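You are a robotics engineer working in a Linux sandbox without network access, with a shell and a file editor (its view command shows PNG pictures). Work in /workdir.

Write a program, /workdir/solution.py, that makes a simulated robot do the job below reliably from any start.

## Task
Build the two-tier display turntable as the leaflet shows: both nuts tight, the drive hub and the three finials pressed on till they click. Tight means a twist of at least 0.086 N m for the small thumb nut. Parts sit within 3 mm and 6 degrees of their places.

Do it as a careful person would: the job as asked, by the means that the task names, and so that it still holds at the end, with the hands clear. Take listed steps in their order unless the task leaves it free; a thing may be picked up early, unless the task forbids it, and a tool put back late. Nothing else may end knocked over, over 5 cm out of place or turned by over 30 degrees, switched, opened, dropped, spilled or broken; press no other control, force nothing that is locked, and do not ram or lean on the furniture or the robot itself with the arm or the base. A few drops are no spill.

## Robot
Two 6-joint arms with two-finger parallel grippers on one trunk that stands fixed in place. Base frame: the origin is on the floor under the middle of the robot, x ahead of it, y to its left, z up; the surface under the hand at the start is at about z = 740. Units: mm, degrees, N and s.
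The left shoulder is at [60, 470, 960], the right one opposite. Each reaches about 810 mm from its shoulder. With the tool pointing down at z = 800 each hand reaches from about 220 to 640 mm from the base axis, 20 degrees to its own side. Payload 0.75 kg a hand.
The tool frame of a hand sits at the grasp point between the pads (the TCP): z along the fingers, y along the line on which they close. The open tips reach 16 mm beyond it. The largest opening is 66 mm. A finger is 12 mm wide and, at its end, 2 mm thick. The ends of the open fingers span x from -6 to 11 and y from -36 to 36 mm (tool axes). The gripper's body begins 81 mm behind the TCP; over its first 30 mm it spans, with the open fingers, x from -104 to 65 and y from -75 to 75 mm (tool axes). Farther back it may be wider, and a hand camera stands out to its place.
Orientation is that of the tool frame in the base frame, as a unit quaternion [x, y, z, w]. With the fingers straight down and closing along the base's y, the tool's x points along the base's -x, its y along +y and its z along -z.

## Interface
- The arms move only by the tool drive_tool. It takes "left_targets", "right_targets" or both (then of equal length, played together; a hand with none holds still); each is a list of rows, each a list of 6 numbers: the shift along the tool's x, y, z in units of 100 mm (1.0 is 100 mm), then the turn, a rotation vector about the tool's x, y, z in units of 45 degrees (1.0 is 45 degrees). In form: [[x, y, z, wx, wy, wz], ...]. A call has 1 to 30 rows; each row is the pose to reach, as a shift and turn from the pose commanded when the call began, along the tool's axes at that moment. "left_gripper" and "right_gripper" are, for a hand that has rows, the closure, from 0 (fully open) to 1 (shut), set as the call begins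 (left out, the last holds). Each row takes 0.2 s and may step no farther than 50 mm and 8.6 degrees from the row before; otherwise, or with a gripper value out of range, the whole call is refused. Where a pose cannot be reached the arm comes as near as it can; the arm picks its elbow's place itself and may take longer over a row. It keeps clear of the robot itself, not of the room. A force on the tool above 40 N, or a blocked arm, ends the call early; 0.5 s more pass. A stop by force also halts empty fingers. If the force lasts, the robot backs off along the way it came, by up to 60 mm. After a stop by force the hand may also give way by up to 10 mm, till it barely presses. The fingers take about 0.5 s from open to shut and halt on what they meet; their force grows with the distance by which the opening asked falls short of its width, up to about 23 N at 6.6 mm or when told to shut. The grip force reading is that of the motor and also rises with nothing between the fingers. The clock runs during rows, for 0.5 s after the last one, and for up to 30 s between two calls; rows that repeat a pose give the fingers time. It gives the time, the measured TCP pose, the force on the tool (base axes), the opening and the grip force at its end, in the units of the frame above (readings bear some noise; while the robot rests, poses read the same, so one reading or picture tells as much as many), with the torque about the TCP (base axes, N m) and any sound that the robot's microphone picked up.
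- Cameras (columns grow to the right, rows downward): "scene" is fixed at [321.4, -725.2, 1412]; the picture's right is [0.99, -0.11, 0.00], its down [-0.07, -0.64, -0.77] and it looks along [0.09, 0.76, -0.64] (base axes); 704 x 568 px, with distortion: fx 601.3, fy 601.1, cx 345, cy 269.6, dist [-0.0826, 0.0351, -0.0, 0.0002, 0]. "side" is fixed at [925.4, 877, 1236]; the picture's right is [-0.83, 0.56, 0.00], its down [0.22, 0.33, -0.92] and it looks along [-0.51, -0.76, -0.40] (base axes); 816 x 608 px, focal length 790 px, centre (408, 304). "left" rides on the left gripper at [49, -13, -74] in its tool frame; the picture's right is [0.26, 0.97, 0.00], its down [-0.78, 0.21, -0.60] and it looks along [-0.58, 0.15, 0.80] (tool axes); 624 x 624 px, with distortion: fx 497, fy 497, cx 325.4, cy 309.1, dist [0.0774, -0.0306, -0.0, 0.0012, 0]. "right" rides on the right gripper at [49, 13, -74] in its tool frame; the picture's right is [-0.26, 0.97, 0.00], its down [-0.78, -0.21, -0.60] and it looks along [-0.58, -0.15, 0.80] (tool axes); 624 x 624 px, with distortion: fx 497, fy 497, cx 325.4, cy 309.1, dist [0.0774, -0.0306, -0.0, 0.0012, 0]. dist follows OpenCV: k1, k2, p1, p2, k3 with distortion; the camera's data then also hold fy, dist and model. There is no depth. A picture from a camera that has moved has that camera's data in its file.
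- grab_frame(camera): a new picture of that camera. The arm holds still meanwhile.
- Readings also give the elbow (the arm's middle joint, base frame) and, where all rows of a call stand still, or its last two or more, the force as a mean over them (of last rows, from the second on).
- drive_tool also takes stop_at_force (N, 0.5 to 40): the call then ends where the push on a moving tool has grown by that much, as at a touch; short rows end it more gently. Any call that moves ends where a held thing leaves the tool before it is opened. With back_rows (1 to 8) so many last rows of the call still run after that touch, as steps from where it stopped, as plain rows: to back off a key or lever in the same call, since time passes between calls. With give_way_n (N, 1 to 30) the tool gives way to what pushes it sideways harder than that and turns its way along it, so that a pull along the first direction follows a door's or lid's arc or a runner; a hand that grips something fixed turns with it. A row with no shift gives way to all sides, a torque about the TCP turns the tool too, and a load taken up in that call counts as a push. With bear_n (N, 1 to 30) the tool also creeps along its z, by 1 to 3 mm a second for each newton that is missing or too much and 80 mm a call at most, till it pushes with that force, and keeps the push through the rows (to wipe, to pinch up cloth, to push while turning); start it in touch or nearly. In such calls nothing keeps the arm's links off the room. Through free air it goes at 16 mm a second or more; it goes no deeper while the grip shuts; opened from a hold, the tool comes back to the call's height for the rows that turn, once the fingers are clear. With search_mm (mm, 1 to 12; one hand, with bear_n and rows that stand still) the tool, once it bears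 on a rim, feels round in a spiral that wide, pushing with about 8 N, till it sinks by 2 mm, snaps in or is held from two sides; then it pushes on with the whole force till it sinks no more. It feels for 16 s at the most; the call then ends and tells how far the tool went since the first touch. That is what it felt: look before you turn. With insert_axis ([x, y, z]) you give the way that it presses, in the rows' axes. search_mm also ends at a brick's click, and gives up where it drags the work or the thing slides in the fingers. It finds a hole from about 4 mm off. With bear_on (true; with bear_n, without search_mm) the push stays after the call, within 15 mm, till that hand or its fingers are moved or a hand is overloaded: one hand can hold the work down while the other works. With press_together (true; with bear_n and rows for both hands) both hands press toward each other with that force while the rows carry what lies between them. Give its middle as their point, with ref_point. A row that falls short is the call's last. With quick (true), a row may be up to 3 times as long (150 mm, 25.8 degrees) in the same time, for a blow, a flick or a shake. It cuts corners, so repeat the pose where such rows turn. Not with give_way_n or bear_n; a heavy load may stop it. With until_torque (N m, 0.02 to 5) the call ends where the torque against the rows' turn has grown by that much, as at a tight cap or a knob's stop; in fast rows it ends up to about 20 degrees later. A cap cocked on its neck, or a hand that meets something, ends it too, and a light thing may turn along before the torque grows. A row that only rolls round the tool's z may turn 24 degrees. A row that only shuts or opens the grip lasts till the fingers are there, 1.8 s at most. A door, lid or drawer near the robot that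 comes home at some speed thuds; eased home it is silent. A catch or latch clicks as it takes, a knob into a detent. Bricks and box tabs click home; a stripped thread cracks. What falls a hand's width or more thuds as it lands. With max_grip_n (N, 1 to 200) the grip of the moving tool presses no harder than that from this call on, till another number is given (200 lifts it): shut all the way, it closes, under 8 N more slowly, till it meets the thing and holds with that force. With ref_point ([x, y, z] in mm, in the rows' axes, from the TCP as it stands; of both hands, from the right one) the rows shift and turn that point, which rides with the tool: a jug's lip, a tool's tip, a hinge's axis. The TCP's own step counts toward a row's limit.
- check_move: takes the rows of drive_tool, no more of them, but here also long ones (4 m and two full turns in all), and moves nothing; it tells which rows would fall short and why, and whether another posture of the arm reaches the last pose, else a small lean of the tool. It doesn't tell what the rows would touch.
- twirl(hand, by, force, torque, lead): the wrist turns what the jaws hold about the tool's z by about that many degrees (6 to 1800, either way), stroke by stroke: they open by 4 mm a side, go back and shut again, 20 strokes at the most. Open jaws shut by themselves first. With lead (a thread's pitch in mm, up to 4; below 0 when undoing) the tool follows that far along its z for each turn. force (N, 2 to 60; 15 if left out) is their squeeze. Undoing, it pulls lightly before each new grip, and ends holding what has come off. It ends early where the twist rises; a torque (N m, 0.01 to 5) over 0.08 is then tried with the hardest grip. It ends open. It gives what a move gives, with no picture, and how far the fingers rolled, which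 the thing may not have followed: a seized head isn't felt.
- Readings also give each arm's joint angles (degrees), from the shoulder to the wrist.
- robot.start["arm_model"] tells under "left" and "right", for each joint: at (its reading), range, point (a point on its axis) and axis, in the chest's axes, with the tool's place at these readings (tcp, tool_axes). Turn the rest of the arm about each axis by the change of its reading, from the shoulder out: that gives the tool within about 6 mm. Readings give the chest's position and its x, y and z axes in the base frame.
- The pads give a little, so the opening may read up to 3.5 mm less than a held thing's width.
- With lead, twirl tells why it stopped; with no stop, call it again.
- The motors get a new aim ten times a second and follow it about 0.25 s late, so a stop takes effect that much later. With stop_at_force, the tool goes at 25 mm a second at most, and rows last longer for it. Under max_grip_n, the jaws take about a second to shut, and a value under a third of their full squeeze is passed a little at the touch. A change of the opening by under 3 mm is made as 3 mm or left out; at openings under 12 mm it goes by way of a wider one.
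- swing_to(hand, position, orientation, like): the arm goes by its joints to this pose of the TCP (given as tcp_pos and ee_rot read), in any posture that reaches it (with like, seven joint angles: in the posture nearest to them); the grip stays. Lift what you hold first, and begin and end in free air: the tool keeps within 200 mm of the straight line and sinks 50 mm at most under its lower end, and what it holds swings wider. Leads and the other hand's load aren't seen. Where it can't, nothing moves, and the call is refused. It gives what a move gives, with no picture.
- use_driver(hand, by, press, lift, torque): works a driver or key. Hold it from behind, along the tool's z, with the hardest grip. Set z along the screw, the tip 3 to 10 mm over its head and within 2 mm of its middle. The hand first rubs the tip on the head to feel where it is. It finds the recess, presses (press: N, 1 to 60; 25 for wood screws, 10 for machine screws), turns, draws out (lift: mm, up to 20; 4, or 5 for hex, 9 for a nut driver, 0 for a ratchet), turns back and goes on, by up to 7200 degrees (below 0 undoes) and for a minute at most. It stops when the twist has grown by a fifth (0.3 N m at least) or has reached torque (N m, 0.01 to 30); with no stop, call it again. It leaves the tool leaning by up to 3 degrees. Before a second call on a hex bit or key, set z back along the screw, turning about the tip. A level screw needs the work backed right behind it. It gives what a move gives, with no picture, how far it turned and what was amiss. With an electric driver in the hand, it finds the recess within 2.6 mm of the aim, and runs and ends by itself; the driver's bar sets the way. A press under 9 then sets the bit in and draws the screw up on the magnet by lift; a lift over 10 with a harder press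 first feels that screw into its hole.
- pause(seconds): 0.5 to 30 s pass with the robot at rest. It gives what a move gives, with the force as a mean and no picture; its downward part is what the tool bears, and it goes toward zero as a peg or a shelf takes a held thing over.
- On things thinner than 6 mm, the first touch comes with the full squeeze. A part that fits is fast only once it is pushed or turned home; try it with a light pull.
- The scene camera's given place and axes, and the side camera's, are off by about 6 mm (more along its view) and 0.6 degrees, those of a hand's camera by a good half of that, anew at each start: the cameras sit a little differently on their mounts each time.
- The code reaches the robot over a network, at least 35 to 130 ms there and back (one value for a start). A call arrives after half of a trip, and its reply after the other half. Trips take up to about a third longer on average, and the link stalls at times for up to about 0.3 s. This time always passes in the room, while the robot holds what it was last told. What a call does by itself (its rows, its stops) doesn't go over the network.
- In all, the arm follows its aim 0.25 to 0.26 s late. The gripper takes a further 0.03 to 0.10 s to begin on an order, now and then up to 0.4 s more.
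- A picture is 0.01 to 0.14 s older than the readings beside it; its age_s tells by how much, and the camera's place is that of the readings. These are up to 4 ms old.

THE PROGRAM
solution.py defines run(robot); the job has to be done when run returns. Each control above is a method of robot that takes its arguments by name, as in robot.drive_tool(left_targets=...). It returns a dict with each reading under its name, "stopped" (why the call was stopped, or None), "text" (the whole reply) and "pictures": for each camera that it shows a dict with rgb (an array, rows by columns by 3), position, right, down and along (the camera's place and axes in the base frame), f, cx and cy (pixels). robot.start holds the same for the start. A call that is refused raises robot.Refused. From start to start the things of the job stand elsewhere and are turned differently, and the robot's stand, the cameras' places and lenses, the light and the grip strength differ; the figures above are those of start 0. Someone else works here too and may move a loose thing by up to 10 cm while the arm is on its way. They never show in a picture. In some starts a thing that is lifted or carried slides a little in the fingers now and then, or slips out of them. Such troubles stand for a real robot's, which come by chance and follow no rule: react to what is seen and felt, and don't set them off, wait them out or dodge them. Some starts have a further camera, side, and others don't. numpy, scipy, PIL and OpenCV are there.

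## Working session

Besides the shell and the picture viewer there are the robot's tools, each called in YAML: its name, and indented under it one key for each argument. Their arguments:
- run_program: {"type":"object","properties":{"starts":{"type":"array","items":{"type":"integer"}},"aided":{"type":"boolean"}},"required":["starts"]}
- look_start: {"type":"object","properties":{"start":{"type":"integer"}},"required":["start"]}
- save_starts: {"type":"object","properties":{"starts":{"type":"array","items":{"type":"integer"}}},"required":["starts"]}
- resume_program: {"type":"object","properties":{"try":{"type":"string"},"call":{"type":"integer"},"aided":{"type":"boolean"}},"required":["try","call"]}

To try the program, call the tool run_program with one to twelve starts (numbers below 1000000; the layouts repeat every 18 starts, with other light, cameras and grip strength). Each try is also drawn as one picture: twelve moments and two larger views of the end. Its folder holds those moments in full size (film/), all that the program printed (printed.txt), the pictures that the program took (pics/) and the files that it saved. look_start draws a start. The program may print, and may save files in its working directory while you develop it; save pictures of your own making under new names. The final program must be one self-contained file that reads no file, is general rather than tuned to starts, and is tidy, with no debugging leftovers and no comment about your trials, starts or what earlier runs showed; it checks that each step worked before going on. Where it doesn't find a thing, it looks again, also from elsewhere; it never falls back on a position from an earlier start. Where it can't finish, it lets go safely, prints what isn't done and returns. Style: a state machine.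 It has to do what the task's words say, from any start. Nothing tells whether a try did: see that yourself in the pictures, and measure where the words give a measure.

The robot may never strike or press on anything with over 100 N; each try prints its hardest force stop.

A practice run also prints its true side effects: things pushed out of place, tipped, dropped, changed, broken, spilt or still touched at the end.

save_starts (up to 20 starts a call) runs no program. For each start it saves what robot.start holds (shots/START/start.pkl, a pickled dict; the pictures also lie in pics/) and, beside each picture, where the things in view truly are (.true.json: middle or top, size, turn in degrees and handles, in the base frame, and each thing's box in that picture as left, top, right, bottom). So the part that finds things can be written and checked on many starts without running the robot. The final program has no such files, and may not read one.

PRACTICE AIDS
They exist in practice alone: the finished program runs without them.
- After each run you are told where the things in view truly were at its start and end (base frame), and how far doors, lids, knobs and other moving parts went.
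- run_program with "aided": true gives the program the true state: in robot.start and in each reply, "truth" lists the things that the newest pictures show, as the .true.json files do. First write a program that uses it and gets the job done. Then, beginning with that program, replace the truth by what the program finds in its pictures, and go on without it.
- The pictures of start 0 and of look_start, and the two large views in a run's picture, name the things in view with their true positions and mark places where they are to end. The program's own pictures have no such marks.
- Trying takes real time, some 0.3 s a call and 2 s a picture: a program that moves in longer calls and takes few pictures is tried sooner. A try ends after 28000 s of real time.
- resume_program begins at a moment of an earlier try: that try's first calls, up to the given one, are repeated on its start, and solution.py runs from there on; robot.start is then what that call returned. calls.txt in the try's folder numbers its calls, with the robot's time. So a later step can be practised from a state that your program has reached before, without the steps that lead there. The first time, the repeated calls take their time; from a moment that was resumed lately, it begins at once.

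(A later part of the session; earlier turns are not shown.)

```bash
cd /workdir && cat src/g_world.py src/j_scene.py
```

```text
from f_arm import *  # dev

# ---------------------------------------------------------------------------
# What stands where, as a list of things and as a map of heights
# ---------------------------------------------------------------------------

MAP_CORNER, MAP_SIZE = np.array([-100, -900]), np.array([1100, 1800])
STAND_FRONT, STAND_TOP, STRAY_HEIGHT = 200, 912.0, 36.0
# In the base's frame: the mat, its bars (middle and half size), the area where parts can lie, and the leaflet.
MAT_HALF_SIZE = np.array([205, 430])
BARS = [(102, 0, 6, 57), (-102, 0, 6, 57), (0, 102, 57, 6), (0, -102, 57, 6),
        (40, 200, 61, 6), (40, 290, 61, 6), (105, -280, 45, 6), (105, -340, 45, 6)]
WORK_AREA, LEAFLET_FOOT, LEAFLET_HALF_WIDTH = np.array([[-250, -520], [270, 560]]), 228, 260


class Slot:
    """A place for a part, fixed to a parent thing (or None: on the mat); final ones belong to the build."""

    def __init__(self, kind, parent, offset, entry, final=True):
        self.kind, self.parent, self.offset, self.entry, self.final = kind, parent, offset, entry, final

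    @property
    def leeway(self):
        """How high above its place a part may seem to stand and still be in it."""
        return STANDS_PROUD.get(self.kind, min(2.6, self.entry - 3.5))

    @property
    def pose(self):
        return self.offset if self.parent is None else self.parent.pose @ self.offset


class Thing:
    """A part or a fixture at a pose, with the slot in which it sits and those that it offers."""

    def __init__(self, kind, pose):
        self.kind, self.pose, self.slot, self.mapped = kind, pose, None, None
        self.slots = [Slot(part, self, offset, entry) for part, parent, offsets, entry in STEPS
                      if parent is kind for offset in offsets]
        self.fast, self.vague, self.assessed = False, False, None

    def rests_on(self, other):
        return self is other or bool(self.slot and self.slot.parent and self.slot.parent.rests_on(other))

    @property
    def centre(self):
        return apply(self.pose, self.kind.shape.centre)

    @property
    def bottom(self):
        return apply(self.pose, self.kind.shape.corners)[:, 2].min()

    @property
    def body(self):
        return self.kind.shape, self.pose

    def relief(self):
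        """The map cells around the thing, and its height over each."""
        if self.mapped is None or self.mapped[0] is not self.pose:
            corners = apply(self.pose, self.kind.shape.corners)[:, :2] - MAP_CORNER
            low, high = (np.clip(c, 0, MAP_SIZE).astype(int) for c in (corners.min(0), corners.max(0) + 2))
            x, y = np.mgrid[low[0]:high[0], low[1]:high[1]] + MAP_CORNER[:, None, None]
            eye = self.centre + 2e4 * UP
            rays = unit(np.c_[x.ravel(), y.ravel(), np.full(x.size, self.centre[2])] - eye)
            distance = self.kind.shape.cast(apply(inv(self.pose), eye), rays @ self.pose[:3, :3])[0]
            heights = np.maximum(eye[2] + distance * rays[:, 2], 0).reshape(x.shape)
            self.mapped = self.pose, np.s_[low[0]:high[0], low[1]:high[1]], heights
        return self.mapped[1:]


class Ground:
    """The fixed surroundings: the robot's stand and, once the base is known, the mat and what lies beyond it."""

    def __init__(self, base=None):
        self.base = base
        self.floor = TABLE_TOP + MAT if base is None else base[2, 3] - PLATE
        self.map = np.full(MAP_SIZE, self.floor, np.float32)
        if base is not None:
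            cells = np.moveaxis(np.indices(MAP_SIZE), 0, -1) + MAP_CORNER
            x, y = np.moveaxis(self.local(cells), -1, 0)
            self.map[self.inset(cells) < -6] -= MAT
            for a, b, length, width in BARS:
                self.map[(np.abs(x - a) < length) & (np.abs(y - b) < width)] += PLATE
            self.map += np.clip(1.6 * (x - LEAFLET_FOOT), 0, 250) * (np.abs(y) < LEAFLET_HALF_WIDTH)
            self.map[(y < WORK_AREA[0, 1] - 140) | (y > WORK_AREA[1, 1] + 140)] = STAND_TOP
        self.map[:STAND_FRONT - MAP_CORNER[0]] = STAND_TOP

    def local(self, points):
        return (points[..., :2] - self.base[:2, 3]) @ self.base[:2, :2]

    def inset(self, points):
        """How far points lie inside the mat's edge."""
        return (MAT_HALF_SIZE - np.abs(self.local(points))).min(-1)

    def within(self, point, margin=0):
        """The nearest point of the mat's level that lies so far inside the work area."""
        return apply(self.base, [*np.clip(self.local(point), WORK_AREA[0] + margin, WORK_AREA[1] - margin), -PLATE])

    def covers(self, point):
        return norm((self.within(point) - point)[:2]) < 1


class Heights:
    """The height of the scene over each square millimetre, also with all things grown sideways."""

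    def __init__(self, things, ground, hollow=None):
        self.map, self.floor = ground.map.copy(), ground.floor
        if hollow is not None:
            centre = np.clip(hollow.centre[:2] - MAP_CORNER, 0, MAP_SIZE - 1).astype(int)
            level = min(self.map[tuple(centre)], self.floor)
            disc = cv2.circle(np.zeros(MAP_SIZE, np.uint8), centre[::-1].tolist(), 50, 1, -1)
            self.map[(disc > 0) & (self.map == np.float32(level))] = min(hollow.bottom, level)
        for thing in things:
            cells, heights = thing.relief()
            self.map[cells] = np.maximum(self.map[cells], heights)
        self.grown = {0: self.map}
        self.lowest_view = self.floor + (70 if things else 125)

    def under(self, points, margin=0):
        if margin not in self.grown:
            disc = cv2.getStructuringElement(cv2.MORPH_ELLIPSE if margin < 9 else cv2.MORPH_RECT,
                                             (2 * margin + 1,) * 2)
            self.grown[margin] = cv2.dilate(self.map, disc)
        cell = np.clip(points[..., :2] - MAP_CORNER + 0.5, 0, MAP_SIZE - 1).astype(int)
        return self.grown[margin][cell[..., 0], cell[..., 1]]

    def gap(self, poses, points, margin):
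        """For each pose, how far the lowest of some points stays above the grown scene."""
        points = points @ poses[..., :3, :3].swapaxes(-1, -2) + poses[..., None, :3, 3]
        return (points[..., 2] - self.under(points, margin)).min(-1)

    def free_spots(self, radius):
        """The points of a grid that have nothing standing within a radius."""
        room = cv2.distanceTransform(np.uint8(self.map < self.floor + 1), cv2.DIST_L2, 5)
        return 5 * np.argwhere(room[::5, ::5] > radius) + MAP_CORNER

    def hand_gap(self, poses, opening, spare=0):
        tips, fingers, body = hand_points(round(opening))
        return np.minimum.reduce([self.gap(poses, tips, 1 + spare), self.gap(poses, fingers, 3 + spare) - 1,
                                  self.gap(poses, body, 6 + spare) - 3])


def route(arm, goal, heights, opening, load=None):
    """Joint angles that lead to a pose over everything in the way; load are points of a held part."""
    start, end = np.clip(arm.q, JOINT_LOW, JOINT_HIGH), arm.joints(goal)

    def raised(q, height):
        pose = arm.tool(q)
        pose[2, 3] = max(pose[2, 3], height)
        inward = unit((arm.shoulder - pose[:3, 3]) * [1, 1, 0])
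        for _ in range(40):
            if arm.joints(pose)[2] >= JOINT_LOW[2]:
                break
            pose[:3, 3] += 2 * inward
        return np.clip(arm.joints(pose), JOINT_LOW, JOINT_HIGH)

    def gaps(qs):
        poses = arm.tool(qs)
        lowest_parts = TIP[None] if load is None else load
        depth = (poses[:, 2, :3] @ lowest_parts.T).min(1) + poses[:, 2, 3] - heights.floor
        return np.minimum.reduce([heights.hand_gap(poses, opening, 12), heights.gap(poses, lowest_parts, 13),
                                  depth - STRAY_HEIGHT + 10])

    lowest = min(arm.pose[2, 3], goal[2, 3])
    for height in np.arange(lowest, 1100, 12):
        corners = [raised(start, height), raised(end, height)]
        if gaps(np.linspace(*corners, 50)).min() > 14:
            break
    return corners + [end]


def viewpoints(arm, target, distance, heights):
    """The reachable tool poses from which the camera looks at a point from that far."""
    poses = np.array([rz(a) @ ry(b) @ TOOL_DOWN for a in range(0, 360, 15) for b in range(-40, 41, 8)])
    poses[:, :3, 3] = target - poses[:, :3, :3] @ apply(arm.mount, distance * UP)
    poses = poses[(arm.room(poses) > 4) & (poses[:, 2, 3] > heights.lowest_view)]
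    sight = apply(arm.mount, np.outer(np.linspace(0, 0.7 * distance, 12), UP))
    clear = (heights.hand_gap(poses, FULL_OPENING, 12) > 14) & (heights.gap(poses, sight, 13) > 10)
    return poses[clear]


def slant(arm, poses):
    """The angle between the camera's axis and the vertical."""
    return np.degrees(np.arccos(np.clip(-poses[..., 2, :3] @ arm.mount[:3, 2], -1, 1)))
from i_spot import *  # dev

# ---------------------------------------------------------------------------
# What is known of the table
# ---------------------------------------------------------------------------

PARTS = (MOTOR, NUT, HUB, BRACKET, ROLLER, PLATTER, PILLAR, TIER, FINIAL)


class Scene:
    """The things that were found, those that were lost from the build, false sightings, and grasps that failed."""

    def __init__(self):
        self.ground, self.things, self.lost, self.phantoms, self.failures = Ground(), [], [], [], []

    @property
    def floor(self):
        return self.ground.floor

    def all(self, kind):
        return [thing for thing in self.things if thing.kind is kind]

    def missing(self):
        return [kind for kind in PARTS if len(self.all(kind)) < kind.count]

    def loose(self, *kinds):
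        return [thing for thing in self.things if thing.kind in kinds and thing.slot is None]

    def placed(self, kind):
        return [thing for thing in self.all(kind) if thing.slot]

    def open_slots(self, kind):
        filled = [thing.slot for thing in self.things]
        return [slot for thing in self.things if thing.slot for slot in thing.slots
                if slot.kind is kind and slot not in filled]

    def empty_seats(self, kind, without=None):
        """The slots of the empty fixtures for a kind of part."""
        seat, inside, _ = SEATS.get(kind, (None,) * 3)
        return [Slot(kind, fixture, inside, 13, False) for fixture in self.all(seat)
                if not self.taken(kind, fixture.pose @ inside, without)]

    def fixture_of(self, thing):
        """The fixture in which a part is laid out, or None."""
        return next((slot.parent for slot in self.empty_seats(thing.kind, thing)
                     if np.less(thing.kind.miss(thing.pose, slot.pose), (3, 8)).all()), None)

    def move(self, thing, pose):
        """Gives a thing a new pose; what sits on it goes along."""
        for other in self.things:
            if other.slot and other.slot.parent is thing:
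                self.move(other, pose @ inv(thing.pose) @ other.pose)
        thing.pose = pose

    def heights(self, *without):
        """The map of heights without some things. Lost parts stay in it until they are found."""
        self.lost = [thing for thing in self.lost if thing.kind in self.missing()]
        return Heights([thing for thing in self.things + self.lost if thing not in without], self.ground, *without[:1])

    def ahead(self, kind):
        """This scene with the build as it will stand when a kind of part has its turn."""
        future = copy(self)
        future.things = list(self.things)
        for earlier in PARTS[:PARTS.index(kind)]:
            for slot in future.open_slots(earlier):
                future.things.append(Thing(earlier, slot.pose))
                future.things[-1].slot = slot
        return future

    def around(self, view, point, radius, without=()):
        """The bodies that may hide something near a point, or lie close behind it."""
        ray = unit(point - view.pose[:3, 3])
        return [thing.body for thing in self.things if thing not in without
                and norm(np.cross(thing.centre - point, ray)) < thing.kind.shape.radius + radius]

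    def level_at(self, view, uv):
        """The level of the surface on which a small part lies that shows at these pixels."""
        for kind, top, radius in ((TIER, 4.9, 66), (PLATTER, 5, 90), (BASE, 0, 95)):
            for thing in self.all(kind):
                spot = apply(inv(thing.pose), view.on_level(uv, thing.pose[2, 3] + top + 8))[:2]
                if np.linalg.norm(spot, np.inf if kind is BASE else 2) < radius:
                    return apply(thing.pose, [*spot, top])[2]
        return self.floor - MAT * (self.ground.inset(view.on_level(uv, self.floor + 4)) < 0)

    def add(self, kind, pose, vague=False):
        if kind in SEATED:
            kind = SEATED[kind]
            seat, inside, _ = SEATS[kind]
            if not any(norm(thing.pose[:2, 3] - pose[:2, 3]) < 10 for thing in self.all(seat)):
                self.things.append(Thing(seat, pose))
            pose = pose @ inside
        self.things.append(Thing(kind, pose))
        self.things[-1].vague = vague
        log('found', kind.name, 'VAGUE' * vague, self.things[-1].centre.round(), to_twist(pose)[3:].round())  # dev

    def forget(self, thing):
        self.lost += [other for other in self.things if other.rests_on(thing) and other.slot]
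        self.things = [other for other in self.things if not other.rests_on(thing)]

    def scan(self, fresh, views, lenient):
        """Looks for the missing parts in the fresh ones of some views; if lenient, faint sightings count too."""
        for kind in self.missing():
            for slot in self.open_slots(kind) + self.empty_seats(kind):
                fit = confirm(views, kind, slot.pose, self.around(views[-1], slot.pose[:3, 3], 50))
                if fit.score > kind.faint + 0.12 and kind in self.missing() and not self.taken(kind, fit.pose):
                    self.add(kind, fit.pose)
                    if slot.final:
                        self.seat(self.things[-1], slot)
        for kind in (PLATTER, TIER):
            sighting = find_large(fresh, kind) if kind in self.missing() else None
            if sighting and self.ground.covers(sighting[1].pose[:3, 3]):
                self.add(kind, sighting[1].pose)
        faint = []
        for colour, view in product(PATCH_AREAS, fresh):
            faint += self.scan_view(view, views, colour) if self.wanted(colour) else []
        for _, kind, pose in sorted(faint, key=lambda option: -option[0]) if lenient else ():
            refuted = sum(norm(spot[:2] - apply(pose, kind.shape.centre)[:2]) < 12 for spot in self.phantoms) > 1
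            if SEATED.get(kind, kind) in self.missing() and not self.taken(kind, pose) and not refuted:
                self.add(kind, pose, True)

    def wanted(self, colour):
        return [kind for kind in SMALL_KINDS if kind.colour == colour and SEATED.get(kind, kind) in self.missing()]

    def coloured(self, colour):
        return [thing.body for thing in self.things if colour in thing.kind.shape.colours]

    def scan_view(self, view, views, colour):
        """Adds the parts of a colour that show well in a view, and tells those that show faintly."""
        faint = []
        for uv in patches(view, colour, self.floor + 30, view.uncovered(self.coloured(colour), 3)):
            level, options = self.level_at(view, uv), []
            others = self.around(view, view.on_level(uv, level + 15), 50)
            on_mat = level == self.floor and self.ground.inset(view.on_level(uv, level + 10)) > 10
            for kind in [kind for kind in SMALL_KINDS if kind.colour == colour]:
                for number, fit in enumerate(identify(view, kind, lambda z: view.on_level(uv, level + z), others)):
                    if fit.score > 0.2 and not self.taken(kind, fit.pose) and self.ground.covers(fit.pose[:3, 3]):
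                        fit = confirm(views, kind, fit.pose, others, 0.7 if on_mat else 10)
                        usual = number == 0 and kind not in SEATS
                        options.append((fit.rank * (1 if usual else 0.8), kind, fit, usual))
            if not options:
                continue
            _, kind, fit, usual = max(options, key=lambda option: option[0])
            if fit.score > 0.2: log('  patch', view.number, [(k.name, round(float(f.score), 2), round(float(r), 2)) for r, k, f, _ in options], fit.pose[:3, 3].round())  # dev
            if fit.score > 0.5 and kind in self.wanted(colour):
                self.add(kind, fit.pose, not (usual and on_mat))
            elif fit.score > 0.26:
                faint.append((fit.score, kind, fit.pose))
        return faint

    def study(self, views, thing):
        """Works out anew, from close views, which small part a thing is and how it lies; tells whether one shows."""
        self.things.remove(thing)
        colour, options = thing.kind.colour, []
        others = [other.body for other in self.things if norm(other.centre - thing.centre) < other.kind.shape.radius + 90]
        point = triangulate(views, colour, apply(thing.pose, thing.kind.shape.painted), self.coloured(colour))
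        guesses = [(kind, fit.pose) for kind, view in product(self.wanted(colour), views)
                   for fit in identify(view, kind, lambda z: point, others)]
        for kind, pose in guesses + [(thing.kind, thing.pose)]:
            for tilt, weight in ((0.7, 1), (15, 0.85)):
                fit = confirm(views, kind, confirm(views, kind, pose, others, tilt).pose, others, reach=0)
                if fit.score > kind.faint and not self.taken(kind, fit.pose):
                    options.append((fit.rank * weight * (0.8 if kind in SEATS else 1), kind, fit.pose))
        log('study', thing.kind.name, thing.centre.round(), point.round(), [(k.name, round(float(r), 2), round(angle_between(p[:3, 2], UP))) for r, k, p in sorted(options, key=lambda o: -o[0])[:6]])  # dev
        if options:
            self.add(*max(options, key=lambda option: option[0])[1:])
            for view in views: show(view, [self.things[-1].body] + others, f'study{view.number}')  # dev
        return bool(options)

    def relocate(self, view, thing):
        """Refines the pose of a loose part from a close view; tells whether it shows there."""
        fixture = self.fixture_of(thing)
        _, inside, kind = SEATS[thing.kind] if fixture else (None, np.eye(4), thing.kind)
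        pose, others = (fixture or thing).pose, self.around(view, thing.centre, kind.shape.radius + 8, [thing, fixture])
        if kind in (PLATTER, TIER):
            fit = fit_large(view, kind, pose, 30, others)
        else:
            fits = [refine(view, kind, pose, reach, others, 8 if kind is MOTOR else 1.5) for reach in (0, 2, 7)]
            fit = max(fits, key=lambda fit: fit.score)
        show(view, [(kind.shape, fit.pose)] + others, f'relocate {kind.name} {fit.score:.2f}')  # dev
        log('relocate', kind.name, round(fit.score, 2), fit.count, to_twist(inv(pose) @ kind.nearest(fit.pose, pose)))  # dev
        if fit.score < kind.faint:
            return False
        thing.pose = thing.kind.nearest(fit.pose @ inside, thing.pose)
        if fixture:
            fixture.pose = fit.pose
        return True

    def stack(self, root, without):
        """A thing with all that is on it as one shape, and the bodies that may hide it."""
        members = [thing for thing in self.things if thing.rests_on(root) and thing is not without]
        others = [thing.body for thing in self.things if thing not in members and (thing.slot or thing is without)]
        return Group([(thing.kind.shape, inv(root.pose) @ thing.pose) for thing in members]), others

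    def anchor(self, view, root, without=None):
        """Refines the pose of the platter or the base under a thing, with all that is on it.

        Tells whether it shows where it should; None if too little of it is in view.
        """
        while root and root.slot and root.kind not in (BASE, PLATTER):
            root = root.slot.parent
        if root is None:
            return None
        group, others = self.stack(root, without)
        small = view.shrunk(2.2 / view.scale_at((without or root).centre))
        prior = root.slot.pose @ flattened(inv(root.slot.pose) @ root.pose) if root.slot else root.pose
        best = fit_near(small, group, prior, 1.0 if root.slot else 0.2, others)
        if root.kind is PLATTER:
            riders, fixed = self.stack(root, without if without and not without.slot else None)
            yaw = best_yaw(view, riders, best.pose, fixed)
            if yaw:
                self.move(root, best.pose @ rz(yaw))
                best = fit_near(small, group, root.pose, 1.0, self.stack(root, without)[1])
        elif best.score < 0.45:
            best = max(best, find_moved(small, group, prior, others), key=lambda fit: fit.score)
        show(view, [(group, best.pose)] + others, f'anchor {best.score:.2f}')  # dev
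        log('anchor', root.kind.name, round(best.score, 2), best.count, to_twist(inv(prior) @ best.pose))  # dev
        if best.score < 0.4 or best.count < 40:
            return None if best.count < 40 else False
        if root.kind is BASE and norm((best.pose - root.pose)[:2, 3]) > 3:
            change = flattened(best.pose) @ inv(flattened(root.pose))
            for thing in self.things:
                if not thing.slot and thing is not without:
                    thing.pose = change @ thing.pose
            self.ground = Ground(change @ self.ground.base)
        self.move(root, best.pose)
        return True

    def gauge(self, view, thing, slot):
        """Measures a part that should stand in a slot, or straight above it; tells whether it shows there."""
        kind, others = thing.kind, self.around(view, thing.centre, thing.kind.shape.radius + 8, [thing])
        seat = kind.nearest(slot.pose, thing.pose)
        if kind in (HUB, PLATTER, TIER):
            seat = seat @ rz(heading((inv(seat) @ thing.pose)[:, 0]))
        small = view.shrunk((2.2 if kind in (PLATTER, TIER) else 3.5) / view.scale_at(thing.centre))
        stiffness, height = doubt(seat, [0.5, 0.5, 8, 1.5, 1.5, 3]), thing.pose[2, 3] - seat[2, 3]
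        heights = {0, *(max(round(height + change), 0) for change in (-2, 0, 2))}
        fits = [small.fit(kind.shape, shift(z=z) @ seat, stiffness, (3, 2, 1.3), others) for z in heights]
        fit = max(fits, key=lambda fit: fit.score)
        score = fit.score * overlap(view, kind, fit.pose, others)**0.7
        show(view, [(kind.shape, fit.pose)] + others, f'gauge {kind.name} {score:.2f}')  # dev
        log('gauge', kind.name, round(score, 2), fit.count, (fit.pose - seat)[:3, 3], to_twist(inv(kind.nearest(slot.pose, fit.pose)) @ fit.pose)[3:])  # dev
        if score > kind.faint:
            thing.pose = fit.pose
        return score > kind.faint

    def seat(self, thing, slot):
        """Takes a part as placed if it sits in a slot; tells whether it does."""
        kind = thing.kind
        offset = inv(slot.pose) @ kind.nearest(thing.pose, slot.pose)
        aside, height = norm((thing.pose - slot.pose)[:2, 3]), (slot.pose @ offset - slot.pose)[2, 3]
        lean = angle_between(offset[:3, 2], UP)
        turned = kind not in (HUB, PLATTER) and abs(heading(offset[:, 0])) > 5
        if aside > 2.5 or height > slot.leeway or lean > 1 + 80 / kind.shape.radius or turned:
            return False
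        thing.slot, thing.fast = slot, thing.fast or kind not in STANDS_PROUD
        thing.pose = shift(z=0 if thing.fast else max(height, 0)) @ slot.pose @ flattened(offset)
        return True

    def verify(self, view, thing):
        """Whether a view shows a part sitting in its slot."""
        before = thing.pose
        if self.gauge(view, thing, thing.slot) and self.seat(thing, thing.slot):
            return True
        thing.pose = before
        return False

    def taken(self, kind, pose, without=None):
        """Whether a known part already stands there."""
        centre = apply(pose, kind.shape.centre)
        return any(thing.kind in PARTS and thing.kind.shape.clearance(apply(inv(thing.pose), [centre]))[0] < 3
                   for thing in self.things if thing is not without)
```

```bash
cd /workdir && cat src/k_plan.py src/l_work.py
```

```text
from j_scene import *  # dev

# ---------------------------------------------------------------------------
# Planning: which part goes where, by which arm, and whether it is set down on the way
# ---------------------------------------------------------------------------

HOVER, STEEPEST, RELAY_COST, CLEARING_COST = 42.0, 52.0, 9.0, 12.0
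FOREARM_POINTS = np.array([(x, y, -42) for x in range(100, 290, 20) for y in (-20, 0, 20)])


class Transfer:
    """One pick and place: the part, the arm, the grasp, the tool's pose at the pick, and the slot."""

    def __init__(self, thing, arm, grasp, tool, slot):
        self.thing, self.arm, self.grasp, self.tool, self.slot = thing, arm, grasp, tool, slot
        self.origin = Slot(thing.kind, None, thing.pose, 13 * (thing.kind in SEATS), False)
        self.held, self.goal, self.tries = None, None, 0

    @property
    def target(self):
        """The tool's pose when the held part has reached its goal."""
        return self.goal @ inv(self.held)

    @property
    def point(self):
        """Where the held part is, in the tool's frame."""
        return self.held[:3, 3]

    @property
    def holding(self):
        return self.held is not None and abs(self.arm.width + 1 - self.grasp.width) < 2.5


def tilt_of(poses):
    return np.degrees(np.arccos(np.clip(-poses[..., 2, 2], -1, 1)))


def posture_costs(arm, tools, openings, heights, least_gap=0.4):
    """How awkward it is for an arm to work at each of some tool poses; inf where it can't."""
    costs, tilt = np.full(len(tools), np.inf), tilt_of(tools)
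    wrist = tools[:, :3, 3] - WRIST_TO_TCP * tools[:, :3, 2] - arm.shoulder
    index = np.flatnonzero((tilt < STEEPEST) & (np.linalg.norm(wrist, axis=1) < UPPER_ARM + FOREARM + 15))
    if not len(index):
        return costs
    q = arm.joints(tools[index])
    room = np.minimum(np.minimum(q - JOINT_LOW, JOINT_HIGH - q).min(1), arm.room(shift(z=30) @ tools[index]))
    costs[index] = np.where(room > 0, (tilt[index] / 20)**2 + 6 * ramp(q[:, 2], 62, 31)**3 + 5 * ramp(room, 10, 0)**2
                            + (q[:, 3] / 60)**2 + (q[:, 5] / 170)**2, np.inf)
    costs[index[heights.gap(arm.frames(arm.inverse(tools[index]))[2], FOREARM_POINTS, 12) < 0]] = np.inf
    for opening in np.unique(openings):
        index = np.flatnonzero(np.isfinite(costs) & (openings == opening))
        if len(index):
            gap = np.minimum.reduce([heights.hand_gap(tools[index] @ shift(z=-back), opening) for back in (0, 12, 25)])
            roomy = heights.hand_gap(tools[index], opening + 4, 2) > 0
            costs[index] += np.where(gap > least_gap, 2 * ramp(gap, 3, 0.4) + 3 * ~roomy + 4 * (gap < 0), np.inf)
    return costs


def widest_opening(heights, tool, width):
    """How far the fingers can open around a part."""
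    poses = np.array([tool @ shift(z=-back) for back in (0, 10, 20)])
    for spare in (14, 11, 8):
        if heights.hand_gap(poses, width + spare, 1).min() > 0.3:
            return min(width + spare, FULL_OPENING)
    return width + 6


def best_goal(arm, move, held, heights):
    """Of the poses in which a held part fills its slot, the one that suits the arm best, or None."""
    goals = move.slot.pose @ move.thing.kind.symmetries
    tools = goals @ inv(held)
    costs = posture_costs(arm, tools, np.full(len(tools), round(move.grasp.width + 4)), heights, -2.5)
    costs += np.abs(arm.joints(tools) - arm.q).max(1) / 200
    return goals[costs.argmin()] if np.isfinite(costs.min()) else None


def stance(arms, point, tip, rolls, opening, heights):
    """The arm and the tool's pose, as upright as can be, with which a point of the tool works at a point."""
    options = []
    for arm in arms:
        frame = shift(*point) @ rz(heading(point - arm.shoulder))
        tools = np.array([frame @ ry(-tilt) @ TOOL_DOWN @ rz(roll) @ shift(*-tip)
                          for tilt in range(0, 50, 2) for roll in rolls])
        costs = posture_costs(arm, tools, np.full(len(tools), opening), heights, -2.5) + 0.1 * tilt_of(tools)
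        options.append((costs.min(), arm, tools[costs.argmin()]))
    return min(options, key=lambda option: option[0])[1:]


class Planner:
    """Chooses the next transfer. A table holds a cost for each arm and grasp."""

    def __init__(self, scene, arms):
        self.scene, self.arms = scene, arms

    def table(self, kind, pose, heights):
        """The table for holding a part at a pose in the best way, and the tool's poses for it."""
        holds = np.array([grasp.pose for grasp in kind.grasps])
        tools = pose @ kind.symmetries[:, None] @ holds
        openings = np.tile([round(grasp.width + 6) for grasp in kind.grasps], len(tools))
        costs = np.array([posture_costs(arm, tools.reshape(-1, 4, 4), openings, heights) for arm in self.arms])
        costs = costs.reshape(len(self.arms), *tools.shape[:2])
        for arm, failed in self.scene.failures:
            apart = inv(failed) @ tools
            near = np.linalg.norm(apart[..., :3, 3], axis=-1) < 25
            costs[self.arms.index(arm)] += near * (1 + 2 * (np.abs(apart[..., 1, 1]) > 0.9) + 3 * (apart[..., 2, 2] > 0.98))
        return (costs.min(1) + [0.7 * grasp.cost for grasp in kind.grasps],
                tools[costs.argmin(1), np.arange(len(holds))])

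    def pick_cost(self, thing, heights):
        return self.table(thing.kind, thing.pose, heights)[0].min()

    def transfer(self, thing, options):
        """The cheapest transfer of a part, from pairs of a table and a slot; None if none can be done."""
        pick, tools = self.table(thing.kind, thing.pose, self.scene.heights(thing))
        place, slot = min(options, key=lambda option: (pick + option[0]).min(), default=(np.inf, None))
        if np.isinf((pick + place).min()):
            return None
        a, g = np.unravel_index((pick + place).argmin(), pick.shape)
        log('plan', thing.kind.name, thing.centre.round(), self.arms[a].side, 'to', slot.pose[:3, 3].round(), slot.final,  # dev
            'costs', round(pick[a, g], 1), round(place[a, g], 1), 'tilt', round(tilt_of(tools[a, g])))  # dev
        return Transfer(thing, self.arms[a], thing.kind.grasps[g], tools[a, g], slot)

    def perches(self, heights):
        """Points between two like fixtures on which the tier can lie."""
        disc = np.array([(*polar(r, angle), 0) for r in range(0, 72, 7) for angle in range(0, 360, 6)])
        points = [np.r_[(a.centre + b.centre)[:2] / 2, 2 * a.centre[2] - a.bottom] for kind in (HOLDER, CRADLE)
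                  for a, b in combinations(self.scene.all(kind), 2) if norm(a.centre - b.centre) < 125]
        return [point for point in points if heights.under(point + disc, 3).max() < point[2] + 3]

    def spots(self, radius, inset, heights, avoid):
        """Free points of the mat: some that both arms reach, and some that suit one of them."""
        spots, chosen = heights.free_spots(radius), []
        spots = spots[(self.scene.ground.inset(spots) > inset) & (np.linalg.norm(spots - avoid[:2], axis=1) > 170)]
        far = np.array([np.linalg.norm(spots - arm.shoulder[:2], axis=1) for arm in self.arms])
        for rating in (far.max(0),) * 4 + tuple(np.abs(far - 470) + 0.3 * far[::-1]) * 2:
            if len(spots) and np.isfinite(rating.min()):
                chosen.append(np.r_[spots[rating.argmin()], heights.floor])
                rating[np.linalg.norm(spots - chosen[-1][:2], axis=1) < 45] = np.inf
        return chosen

    def relay_slots(self, thing, rests, heights, avoid):
        """Slots in which a part can be set down to be taken anew."""
        kind, slots = thing.kind, []
        for rest in rests:
            rest, upright = shift(*-apply(rest, kind.shape.centre)[:2]) @ rest, rest[2, 2] > 0.99
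            radius = np.linalg.norm(apply(rest, kind.shape.corners)[:, :2], axis=1).max()
            points = self.spots(radius + 12, 25 if upright else 60, heights, avoid)
            points += self.perches(heights) if kind is TIER else []
            slots += [Slot(kind, None, shift(*point) @ rz(yaw) @ rest, 0, False) for point in points
                      for yaw in range(0, max(kind.period, 1) if upright else 360, 20 if upright else 30)]
        return slots

    def relay(self, thing, place, heights, direct=(), avoid=np.zeros(3)):
        """The first transfer toward a place, with up to two stops, or a direct one if that is cheaper."""
        kind = thing.kind
        slots = [slot for slot in self.scene.empty_seats(kind, thing) if norm((slot.pose[:3, 3] - avoid)[:2]) > 170]
        for rests in ([], kind.rests[:1], kind.rests[1:])[not slots:]:
            slots += self.relay_slots(thing, rests, heights, avoid)
            tables = [self.table(kind, slot.pose, heights)[0] for slot in slots]
            best = place
            for _ in range(2):
                onward = [table + (table + best).min() + RELAY_COST for table in tables]
                best = np.min([place, *onward], axis=0)
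            move = self.transfer(thing, [*direct, *zip(onward, slots)])
            if move:
                return move
        return None

    def set_aside(self, thing, avoid=np.zeros(3)):
        """A transfer to a spot where a part can wait for its turn."""
        future = self.scene.ahead(thing.kind)
        heights = future.heights(thing)
        place = self.table(thing.kind, future.open_slots(thing.kind)[0].pose, heights)[0]
        return self.relay(thing, place, heights, avoid=avoid)

    def make_way(self, thing):
        """A transfer of another part that stands in the way of the hand, where that is worth while."""
        cost = self.pick_cost(thing, self.scene.heights(thing))
        near = sorted((other for other in self.scene.loose(*PARTS) if other is not thing),
                      key=lambda other: norm(other.centre - thing.centre) - other.kind.shape.radius)[:4]
        groups = [group for count in (1, 2, 3) for group in combinations(near, count) if cost > CLEARING_COST * count]
        costs = [self.pick_cost(thing, self.scene.heights(thing, *group)) + CLEARING_COST * len(group) for group in groups]
        blockers = dict.fromkeys(other for k in np.argsort(costs) if costs[k] < cost for other in groups[k])
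        return next(filter(None, (self.set_aside(other, thing.centre) for other in blockers)), None)

    def look_ahead(self, kind):
        """A transfer that saves a part of a later step from being shut in behind the build, or None."""
        loose = self.scene.loose(*PARTS)
        for thing in self.scene.loose(*PARTS[PARTS.index(kind) + 1:]):
            if thing.assessed is not thing.pose:
                now, later = (self.pick_cost(thing, scene.heights(thing, *loose))
                              for scene in (self.scene, self.scene.ahead(thing.kind)))
                move = later > now + 6 and (self.make_way(thing) or self.set_aside(thing))
                if move:
                    return move
                thing.assessed = None if later > now + 6 else thing.pose
        return None

    def advance(self, things, slots):
        """The next transfer for some like parts and their open slots, or None. Hard slots come first."""
        kind, heights = things[0].kind, [self.scene.heights(thing) for thing in things]
        picks = [self.table(kind, thing.pose, around)[0] for thing, around in zip(things, heights)]
        around = heights[0] if len(things) == 1 else self.scene.heights()
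        places = [self.table(kind, slot.pose, around)[0] for slot in slots]
        direct = np.array([[(pick + place).min() for place in places] for pick in picks])
        least = np.array([[pick.min() + place.min() + RELAY_COST for place in places] for pick in picks])
        pairs = list(zip(*linear_sum_assignment(np.minimum(np.minimum(direct, least + 5), 1e3))))
        easy = [pair for pair in pairs if direct[pair] < least[pair] + 3]
        pairs.sort(key=lambda pair: (picks[pair[0]].min() > CLEARING_COST,
                                     -places[pair[1]].min() if pair in easy else least[pair]))
        for i, j in pairs:
            options = [(places[j], slots[j])]
            move = self.make_way(things[i]) or (self.transfer(things[i], options) if (i, j) in easy else
                                                self.relay(things[i], places[j], heights[i], options))
            if move:
                return move
        return None
from k_plan import *  # dev

# ---------------------------------------------------------------------------
# Moves that the states share
# ---------------------------------------------------------------------------


class Workplace:
    """The two arms and the table. One arm works while the other one is parked."""

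    def __init__(self, robot):
        self.arms = [Arm(robot, 'left'), Arm(robot, 'right')]
        self.scene, self.active = Scene(), None

    def travel(self, arm, pose, opening=None, carried=None):
        if self.active not in (None, arm):
            self.park(self.active)
        self.active = arm
        if arm.aim is arm.q:
            arm.relax()
        load = carried and apply(carried.held, carried.thing.kind.skin)
        heights = self.scene.heights(carried and carried.thing)
        arm.sweep(route(arm, pose, heights, max(arm.width, opening or 0), load), opening, 0.7 if carried else 1.0)

    def park(self, arm):
        self.active = arm
        self.travel(arm, shift(330, -470 * arm.sign, 1010) @ TOOL_DOWN, FULL_OPENING)
        self.active = None

    def look_at(self, arm, target, distance, wanted_slant=25):
        """A view of a point from about that far, or None where the arm can't get one."""
        heights = self.scene.heights()
        for reach in (distance, 1.2 * distance, 1.5 * distance, 0.8 * distance):
            poses = viewpoints(arm, target, reach, heights)
            if len(poses):
                effort = np.abs(arm.joints(poses) - arm.q).max(1)
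                cost = np.abs(slant(arm, poses) - wanted_slant) + 0.15 * effort
                self.travel(arm, poses[cost.argmin()], FULL_OPENING)
                return arm.look()
        return None

    def nearer_arm(self, point):
        return min(self.arms, key=lambda arm: norm(point - arm.shoulder) - 60 * (arm is self.active))

    def sweep_table(self, arm):
        """First views of an arm's half of the table, from high up."""
        for x, y in ((380, 590), (590, 590), (590, 350), (380, 350), (380, 110), (590, 110)):
            view = self.look_at(arm, np.array([x, -y * arm.sign, TABLE_TOP]), 350)
            if view:
                yield view

    def sweep_area(self, arm, columns, rows, distance):
        """Views of a grid of points on an arm's side of the work area."""
        low, high = WORK_AREA + [[0.3 * distance], [-0.3 * distance]]
        for k, y in enumerate(np.linspace(low[1], high[1], rows)):
            for x in np.linspace(low[0], high[0], columns)[::(-1)**k]:
                point = apply(self.scene.ground.base, [x, y, -PLATE])
                view = self.look_at(arm, point, distance) if point[1] * arm.sign < 0 else None
                if view:
                    yield view

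    def look_around(self, point, distance, count):
        """Views of a point from different sides."""
        arm, heights, sides = self.nearer_arm(point), self.scene.heights(), []
        for reach in (distance, 1.3 * distance, 1.7 * distance):
            poses = viewpoints(arm, point, reach, heights)
            while len(poses) > 5 and len(sides) < count:
                axes = poses[:, :3, :3] @ arm.mount[:3, 2]
                cost = np.abs(slant(arm, poses) - 33) + 0.1 * np.abs(arm.joints(poses) - arm.q).max(1)
                best = (cost + sum(np.maximum(250 * (axes @ side) - 170, 0) for side in sides)).argmin()
                sides.append(axes[best])
                self.travel(arm, poses[best], FULL_OPENING)
                yield arm.look()

    def search_rounds(self, hint):
        """Series of views in which to look for missing parts: near a point first, then all over the table."""
        if hint is not None:
            ring = [self.scene.ground.within(hint + [*polar(85, angle), 0], 40) for angle in range(45, 360, 90)]
            yield self.look_around(self.scene.ground.within(hint, 40) + 10 * UP, 230, 3)
            yield (view for point in ring for view in self.look_around(point, 250, 1))
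        for columns, rows, distance in ((2, 5, 320), (3, 6, 250)):
            for arm in sorted(self.arms, key=lambda arm: arm is not self.active):
                yield self.sweep_area(arm, columns, rows, distance)

    def circle_landmarks(self, arm, landmarks):
        """Views of some landmarks from postures that differ as much as can be."""
        heights = self.scene.heights()
        options = [(pose, thing, far) for thing in landmarks for far in (190, 250, 320, 400)
                   for pose in viewpoints(arm, thing.centre, far, heights) if slant(arm, pose) < 58]
        joints = arm.joints(np.array([pose for pose, _, _ in options]))
        worth = np.array([(1 if thing.kind is BASE else 0.6) * 250 / max(far, 250) for _, thing, far in options])
        worth *= (0.5 + 0.5 * ramp(joints[:, 2], 35, 55)) * (np.abs(joints[:, 5]) < 120)
        chosen = [int(worth.argmax())]
        while len(chosen) < 8:
            apart = np.linalg.norm((joints[:, None] - joints[chosen]) * [3, 2, 1, 2, 1, 1], axis=2)
            chosen.append(int((apart.min(1) * worth).argmax()))
        while chosen:
            k = min(chosen, key=lambda k: np.abs(joints[k] - arm.q).max())
            chosen.remove(k)
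            self.travel(arm, options[k][0], FULL_OPENING)
            yield arm.look()
```

```bash
cd /workdir && cat src/d_parts.py
```

```text
from c_view import *  # dev

# ---------------------------------------------------------------------------
# The kit: the shape of each part, how it can lie, and how it can be held
# ---------------------------------------------------------------------------

TABLE_TOP, MAT, PLATE = 740.0, 9.0, 11.5
MOTOR_AT, STUD_SPAN, STUD_TOP = -14.05, 28.85, 30.15
SOCKET_RADIUS, PILLAR_RADIUS = 68.1, 52.15
TOOL_DOWN = np.diag([-1.0, 1.0, -1.0, 1.0])
TIP = np.array([2.6, 0.0, 16.0])


def polar(r, angle):
    return r * np.cos(np.radians(angle)), r * np.sin(np.radians(angle))


def base_shape():
    s, outline = Shape(2.5), []
    for k in range(4):
        corner = rz(90 * k) @ shift(82.7, 82.7)
        s.circle(12.3, 0, corner, 0, 90)
        s.line(*apply(rz(90 * k), [(95, -82.7, 0), (95, 82.7, 0)]))
        outline += [apply(corner, (*polar(12.3, a), 0))[:2] for a in (0, 30, 60, 90)]
    s.prism(outline, -PLATE, 0, edges=False)
    wall = [(0, 0), (0, 6.73), (4, 7.93), (4, 0), (1.2, 7.93)]
    for k in range(4):
        for i, (a, b) in enumerate([(12.4, 9.4), (9.4, 12.4)] * 2):
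            at = rz(45 + 90 * k) @ shift(SOCKET_RADIUS) @ rz(90 * i)
            s.solid(apply(at, [(a + x, side * (b + x), z) for x, z in wall for side in (-1, 1)]), 'grey')
            for x, z in wall[:4]:
                s.line(*apply(at, [(a + x, -b - x, z), (a + x, b + x, z)]))
            s.line(*apply(at, [(a + 4, b + 4, 0), (a + 4, b + 4, 7.93)]))
    at, angles = shift(0, MOTOR_AT), np.linspace(-52.7, 232.7, 13)
    for a, b in zip(angles, angles[1:]):
        s.prism([polar(25.85, a), polar(30.9, a), polar(30.9, b), polar(25.85, b)], 0, 7.7, 'grey', at, False)
    for z in (0, 7.7):
        for r in (25.3, 30.9):
            s.circle(r, z, at, angles[0], angles[-1])
        for a in angles[[0, -1]]:
            s.line(*apply(at, [(*polar(25.3, a), z), (*polar(30.9, a), z)]))
    for side in (-1, 1):
        s.lathe([(3.4, 0), (3.4, 18.64)], None, at @ shift(side * STUD_SPAN), [1])
        s.lathe([(2.03, 18.64), (2.03, 28.4), (1.0, STUD_TOP)], None, at @ shift(side * STUD_SPAN), [2])
    return s


def motor_shape():
    s = Shape(2)
    s.lathe([(24.67, 0), (24.67, 18.74)], 'green')
    s.lathe([(19.7, 18.74), (19.7, 18.94)], rims=[1])
    ear = [(21, -8.7), (32.45, -5), (33.6, -2.5), (33.6, 2.5), (32.45, 5), (21, 8.7)]
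    for at in (rz(0), rz(180)):
        s.circle(2.24, 19, at @ shift(STUD_SPAN))
        s.prism(ear, 18.2, 19, None, at, False)
        for a, b in zip(ear, ear[1:]):
            s.line(*apply(at, [(*a, 19), (*b, 19)]))
    s.lathe([(4.56, 18.74), (4.56, 23.3)], None, shift(0, -MOTOR_AT))
    s.lathe([(3.03, 23.3), (3.03, 34.1), (2.3, 34.9)], None, shift(0, -MOTOR_AT), [1])
    s.box(-13.57, 13.57, -29.7, -21.5, 0.3, 18.4)
    s.box(-11.8, 11.8, -40.15, -29.7, 3.4, 17.7)
    for side in (-1, 1):
        s.box(side * 3.2, side * 8, -47.1, -40.15, 10.1, 10.9)
    return s


def nut_shape():
    s = Shape(1.0)
    s.lathe([(7.55, 0), (7.55, 11.8)], 'brass')
    for z in (0, 11.8):
        s.circle(2.33, z)
    return s


def hub_shape():
    s = Shape(1.2)
    s.lathe([(14.04, 0), (14.04, 9.35)], 'red')
    s.lathe([(5, 9.35), (5, 13.6), (4, 14.64)], 'red', rims=[0, 2])
    s.circle(3.2, 0)
    for k in range(3):
        rib = [(-3, 9.35), (3, 9.35), (3, 11.3), (0.86, 14.63), (-0.86, 14.63), (-3, 11.3)]
        s.prism(rib, 3, 13.8, 'red', rz(120 * k + 90) @ rx(90))
    return s


def fork_shape(block, slot, top, colour):
    """Two slotted walls that take a roller's axle, which lies along x."""
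    s = Shape(1.5)
    if block:
        s.box(-12, 12, -9, 9, 0, block, colour)
    for x in (-12, 6):
        s.box(x, x + 6, -9, 9, block, slot, colour)
        for side in (-1, 1):
            prong = np.array([(2.8, slot), (9, slot), (9, top), (4.8, top), (2.8, top - 2)]) * [side, 1]
            s.prism(prong, x, x + 6, colour, rz(90) @ rx(90))
    return s


def roller_shape(s, at=np.eye(4)):
    s.lathe([(10.9, -5), (12, -3.9), (12, 3.9), (10.9, 5)], 'orange', at, [0, 3])
    s.lathe([(8.85, -5.1), (8.85, 5.1)], None, at)
    s.lathe([(2.5, -11.6), (2.5, 11.6)], None, at)
    return s


def platter_shape():
    s = Shape(2.5)
    s.lathe([(90, 0), (90, 5)], 'grey')
    s.lathe([(14.9, 5), (14.9, 24.1)], 'grey')
    s.lathe([(19.7, -7), (19.7, 0)], 'grey', rims=[0])
    for k in range(3):
        at = rz(120 * k) @ shift(PILLAR_RADIUS)
        s.lathe([(9, 5), (9, 19.3)], 'grey', at, [1])
        s.circle(4.9, 19.3, at)
    return s


def pillar_shape(s):
    s.lathe([(4.5, 0), (4.5, 13.3)], rims=[0])
    s.lathe([(8, 13.3), (8, 63.6)], rims=[0])
    s.lathe([(8, 63.6), (8, 63.8)], 'grey', rims=[1])
    s.lathe([(3.97, 63.8), (3.97, 75.1), (2.55, 77.75)], 'grey', rims=[0, 2])
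    return s


def holder_shape():
    s = Shape(1.5)
    s.lathe([(12.4, 0), (12.4, 13)])
    return s


def cradle_shape():
    return fork_shape(0, 10.85, 18.4, None)


def tier_shape():
    s = Shape(2.5)
    s.lathe([(66, 0), (66, 4.9)], 'grey')
    s.lathe([(16, 4.9), (16, 19.7)], 'grey')
    for k in range(3):
        s.circle(4.35, 4.9, rz(120 * k) @ shift(PILLAR_RADIUS))
    return s


def finial_shape():
    s = Shape(1.0)
    s.lathe([(8.96, 0), (8.96, 10)], 'brass', rims=[0])
    s.ball(8.96, 10, 'brass')
    s.circle(4, 0)
    return s


def finger_solids(width):
    blade = [(8.38, 0.0, 15.76), (-1.37, -0.14, 15.41), (8.19, 1.56, 16.32), (-1.37, 1.5, 15.61),
             (14.46, 15.62, -15.27), (-21.68, 5.58, -40.1), (-22, 22, -40), (21, 5, -40), (19, 26, -40)]
    root = [(x, y, z) for x, z in ((20, -36), (27.5, -43), (29, -52), (20, -66), (-22, -66), (-24, -40))
            for y in (4, 28)]
    return [(np.array(solid) + [0, width / 2, 0]) * [1, side, 1] for side in (-1, 1) for solid in (blade, root)]


@lru_cache(maxsize=None)
def finger_shape(width):
    s = Shape()
    for k, solid in enumerate(finger_solids(width)):
        s.solid(solid, 'black')
        for a, b in ((0, 1), (1, 5), (2, 4)) if k % 2 == 0 else ():
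            s.line(solid[a], solid[b])
    return s.close()


@lru_cache(maxsize=None)
def hand_points(width):
    """Points on the finger tips, on the rest of the fingers, and on the gripper's body and cameras."""
    rings = []
    for s in (0, 0.05, 0.11, 0.18, 0.26, 0.36, 0.48, 0.62, 0.8, 1.0, 1.25):
        blade = finger_solids(width)[2]
        ring = blade[[0, 2, 3, 1]] * (1 - s) + blade[[7, 8, 6, 5]] * s
        ring[1, 1] += 4 * min(s, max(1 - s, 0))
        ring = np.concatenate([np.linspace(ring[i - 1], ring[i], 2 + int(4 * s), False) for i in range(4)])
        rings.append(np.r_[ring, ring * [1, -1, 1]])
    rail = [(x, y, z) for x, z in ((-18, -98), (-18, -77), (-6, -77), (6, -77), (18, -77), (18, -98))
            for y in np.linspace(-75, 75, 13)]
    outline = [(-110, -118), (-102, -97), (-89, -103), (-76, -109), (-62, -115), (-50, -117), (-38, -87), (-28, -87),
               (31, -85), (44, -82), (56, -73), (65, -84)]
    cameras = [(x, y, z) for x, z in outline for y in np.linspace(-24, 24, 5)]
    wrist = [(*polar(36, angle), z) for angle in range(0, 360, 30) for z in range(-215, -120, 18)]
    body = rail + cameras + wrist
    return np.concatenate(rings[:5]), np.concatenate(rings[5:]), np.array(body, float)


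class Grasp:
    """The tool's pose in a part's frame, and the part's width between the fingers."""

    def __init__(self, centre, closing, pitch, depth, width, cost, tip):
        self.pose = shift(*centre) @ rz(closing) @ ry(pitch) @ TOOL_DOWN @ shift(*(depth * UP - tip))
        self.width, self.cost = width, cost

    def clears(self, shape):
        tips, fingers, body = (apply(self.pose, points) for points in hand_points(round(self.width + 2)))
        return shape.clearance(np.r_[tips, fingers]).min() > 0.3 and shape.clearance(body).min() > 6


def grasps(centre, closings, depths, width, steepest=180, tip=TIP):
    pitches = [p for p in (*range(-50, 51, 5), *range(60, 301, 15)) if abs(wrap(p)) <= steepest]
    return [Grasp(centre, closing, pitch, depth, width, cost, tip)
            for closing in closings for pitch in pitches for cost, depth in enumerate(depths)]


class Kind:
    """One kind of part.

    period is the turn about z that leaves it the same (0: any), and flip is another such turn.
    faint is the least score of a fit that still counts as seeing it.
    """

    def __init__(self, name, shape, colour, period, rests=(), holds=(), flip=None, count=1, mass=0.02):
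        self.name, self.shape, self.colour, self.period = name, shape.close(), colour, period
        self.count, self.mass, self.skin = count, mass, np.r_[shape.corners, shape.edges[::3, :3]]
        self.faint = 0.25 if colour == 'grey' else 0.32
        self.grasps = [grasp for grasp in holds if grasp.clears(shape)]
        self.rests = [shift(z=-apply(r, shape.corners)[:, 2].min()) @ r for r in (np.eye(4), *rests)]
        self.flips = [np.eye(4)] + ([] if flip is None else [flip])
        self.symmetries = np.array([f @ rz(a) for f in self.flips for a in np.arange(0, 360, period or 15)])

    def nearest(self, pose, other):
        """Of the poses that look the same as pose, the one that is turned least from other."""
        options = []
        for flip in self.flips:
            m = (inv(pose @ flip) @ other)[:2, :2]
            angle = heading((m[0, 0] + m[1, 1], m[1, 0] - m[0, 1]))
            options.append(pose @ flip @ rz(angle - wrap(angle, self.period) if self.period else angle))
        return max(options, key=lambda option: (option[:3, :3] * other[:3, :3]).sum())

    def miss(self, pose, goal):
        """How far a pose is from a goal, in mm and in degrees."""
        pose, centre = self.nearest(pose, goal), self.shape.centre
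        return norm(apply(pose, centre) - apply(goal, centre)), norm(to_twist(inv(goal) @ pose)[3:])


BASE = Kind('base', base_shape(), None, 360)
CRADLE = Kind('cradle', cradle_shape(), None, 180)
HOLDER = Kind('holder', holder_shape(), None, 0)
MOTOR = Kind('motor', motor_shape(), 'green', 360, [rx(-162), ry(80), ry(-80), rx(-90)],
             grasps((0, 0, 14), (52, -52, 128, -128), (4, 2), 49.3), mass=0.09)
NUT = Kind('nut', nut_shape(), 'brass', 0, [ry(90)], grasps((0, 0, 5.9), [0], (2.5, 1), 15.1, tip=TIP * [0.3, 1, 1]),
           flip=shift(z=11.8) @ rx(180), count=2)
HUB = Kind('hub', hub_shape(), 'red', 120, [rx(180), ry(90)],
           grasps((0, 0, 5), range(0, 120, 15), (2.5, 1), 28.1))
BRACKET = Kind('bracket', fork_shape(15.8, 27.4, 35, 'blue'), 'blue', 180, [rx(90), ry(90), rx(180)],
               grasps((0, 0, 18), [90], (5, 2), 24) + grasps((0, 0, 14), [0], (3, 0), 18), count=4)
ROLLER = Kind('roller', roller_shape(Shape()), 'orange', 0, [ry(90), ry(38.5)], grasps((0, 0, 0), [0], (5, 3), 24),
              flip=rx(180), count=4)
PLATTER = Kind('platter', platter_shape(), 'grey', 120, [],
               grasps((0, 0, 13), range(0, 120, 15), (5, 2), 30, 50), mass=0.2)
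PILLAR = Kind('pillar', pillar_shape(Shape()), 'grey', 0, [ry(90)], grasps((0, 0, 50), [0], (5, 2), 16), count=3)
TIER = Kind('tier', tier_shape(), 'grey', 120, [], grasps((0, 0, 11), range(0, 120, 15), (3.5, 1), 32, 50), mass=0.09)
FINIAL = Kind('finial', finial_shape(), 'brass', 0, [ry(90)], grasps((0, 0, 6), [0], (3, 1), 17.9), count=3)
ROLLER.rests, PILLAR.rests = ROLLER.rests[1:], PILLAR.rests[1:]
IN_CRADLE = shift(z=13.35) @ ry(90)
CRADLED = Kind('cradled', roller_shape(cradle_shape(), IN_CRADLE), 'orange', 180)
STANDING = Kind('standing', pillar_shape(holder_shape()), 'grey', 0)

# Parts that are laid out in a fixture: the fixture, the part's pose in it, and the two of them together.
SEATS = {ROLLER: (CRADLE, IN_CRADLE, CRADLED), PILLAR: (HOLDER, np.eye(4), STANDING)}
SEATED = {together: kind for kind, (_, _, together) in SEATS.items()}

# The leaflet's steps: a kind of part, the kind that it goes on, its places there, and how high above them it enters.
STEPS = [(MOTOR, BASE, [shift(0, MOTOR_AT, 0.5)], 11.5),
         (NUT, BASE, [shift(side * STUD_SPAN, MOTOR_AT, 19.5) for side in (-1, 1)], 10.7),
         (HUB, MOTOR, [shift(0, -MOTOR_AT, 25.4)], 9.5),
         (BRACKET, BASE, [rz(45 + 90 * k) @ shift(SOCKET_RADIUS) for k in range(4)], 8.0),
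         (ROLLER, BRACKET, [shift(z=29.9) @ ry(90)], 7.6),
         (PLATTER, HUB, [shift(z=16.0) @ rz(-30)], 5.6),
         (PILLAR, PLATTER, [rz(120 * k) @ shift(PILLAR_RADIUS, 0, 6) for k in range(3)], 13.5),
         (TIER, PLATTER, [shift(z=69.8)], 14.0),
         (FINIAL, TIER, [rz(120 * k) @ shift(PILLAR_RADIUS, 0, 4.9) for k in range(3)], 9.4)]

# How high above its place a part may rest until it is screwed or pressed home.
STANDS_PROUD = {NUT: 7.5, HUB: 4.0, FINIAL: 4.0}
```

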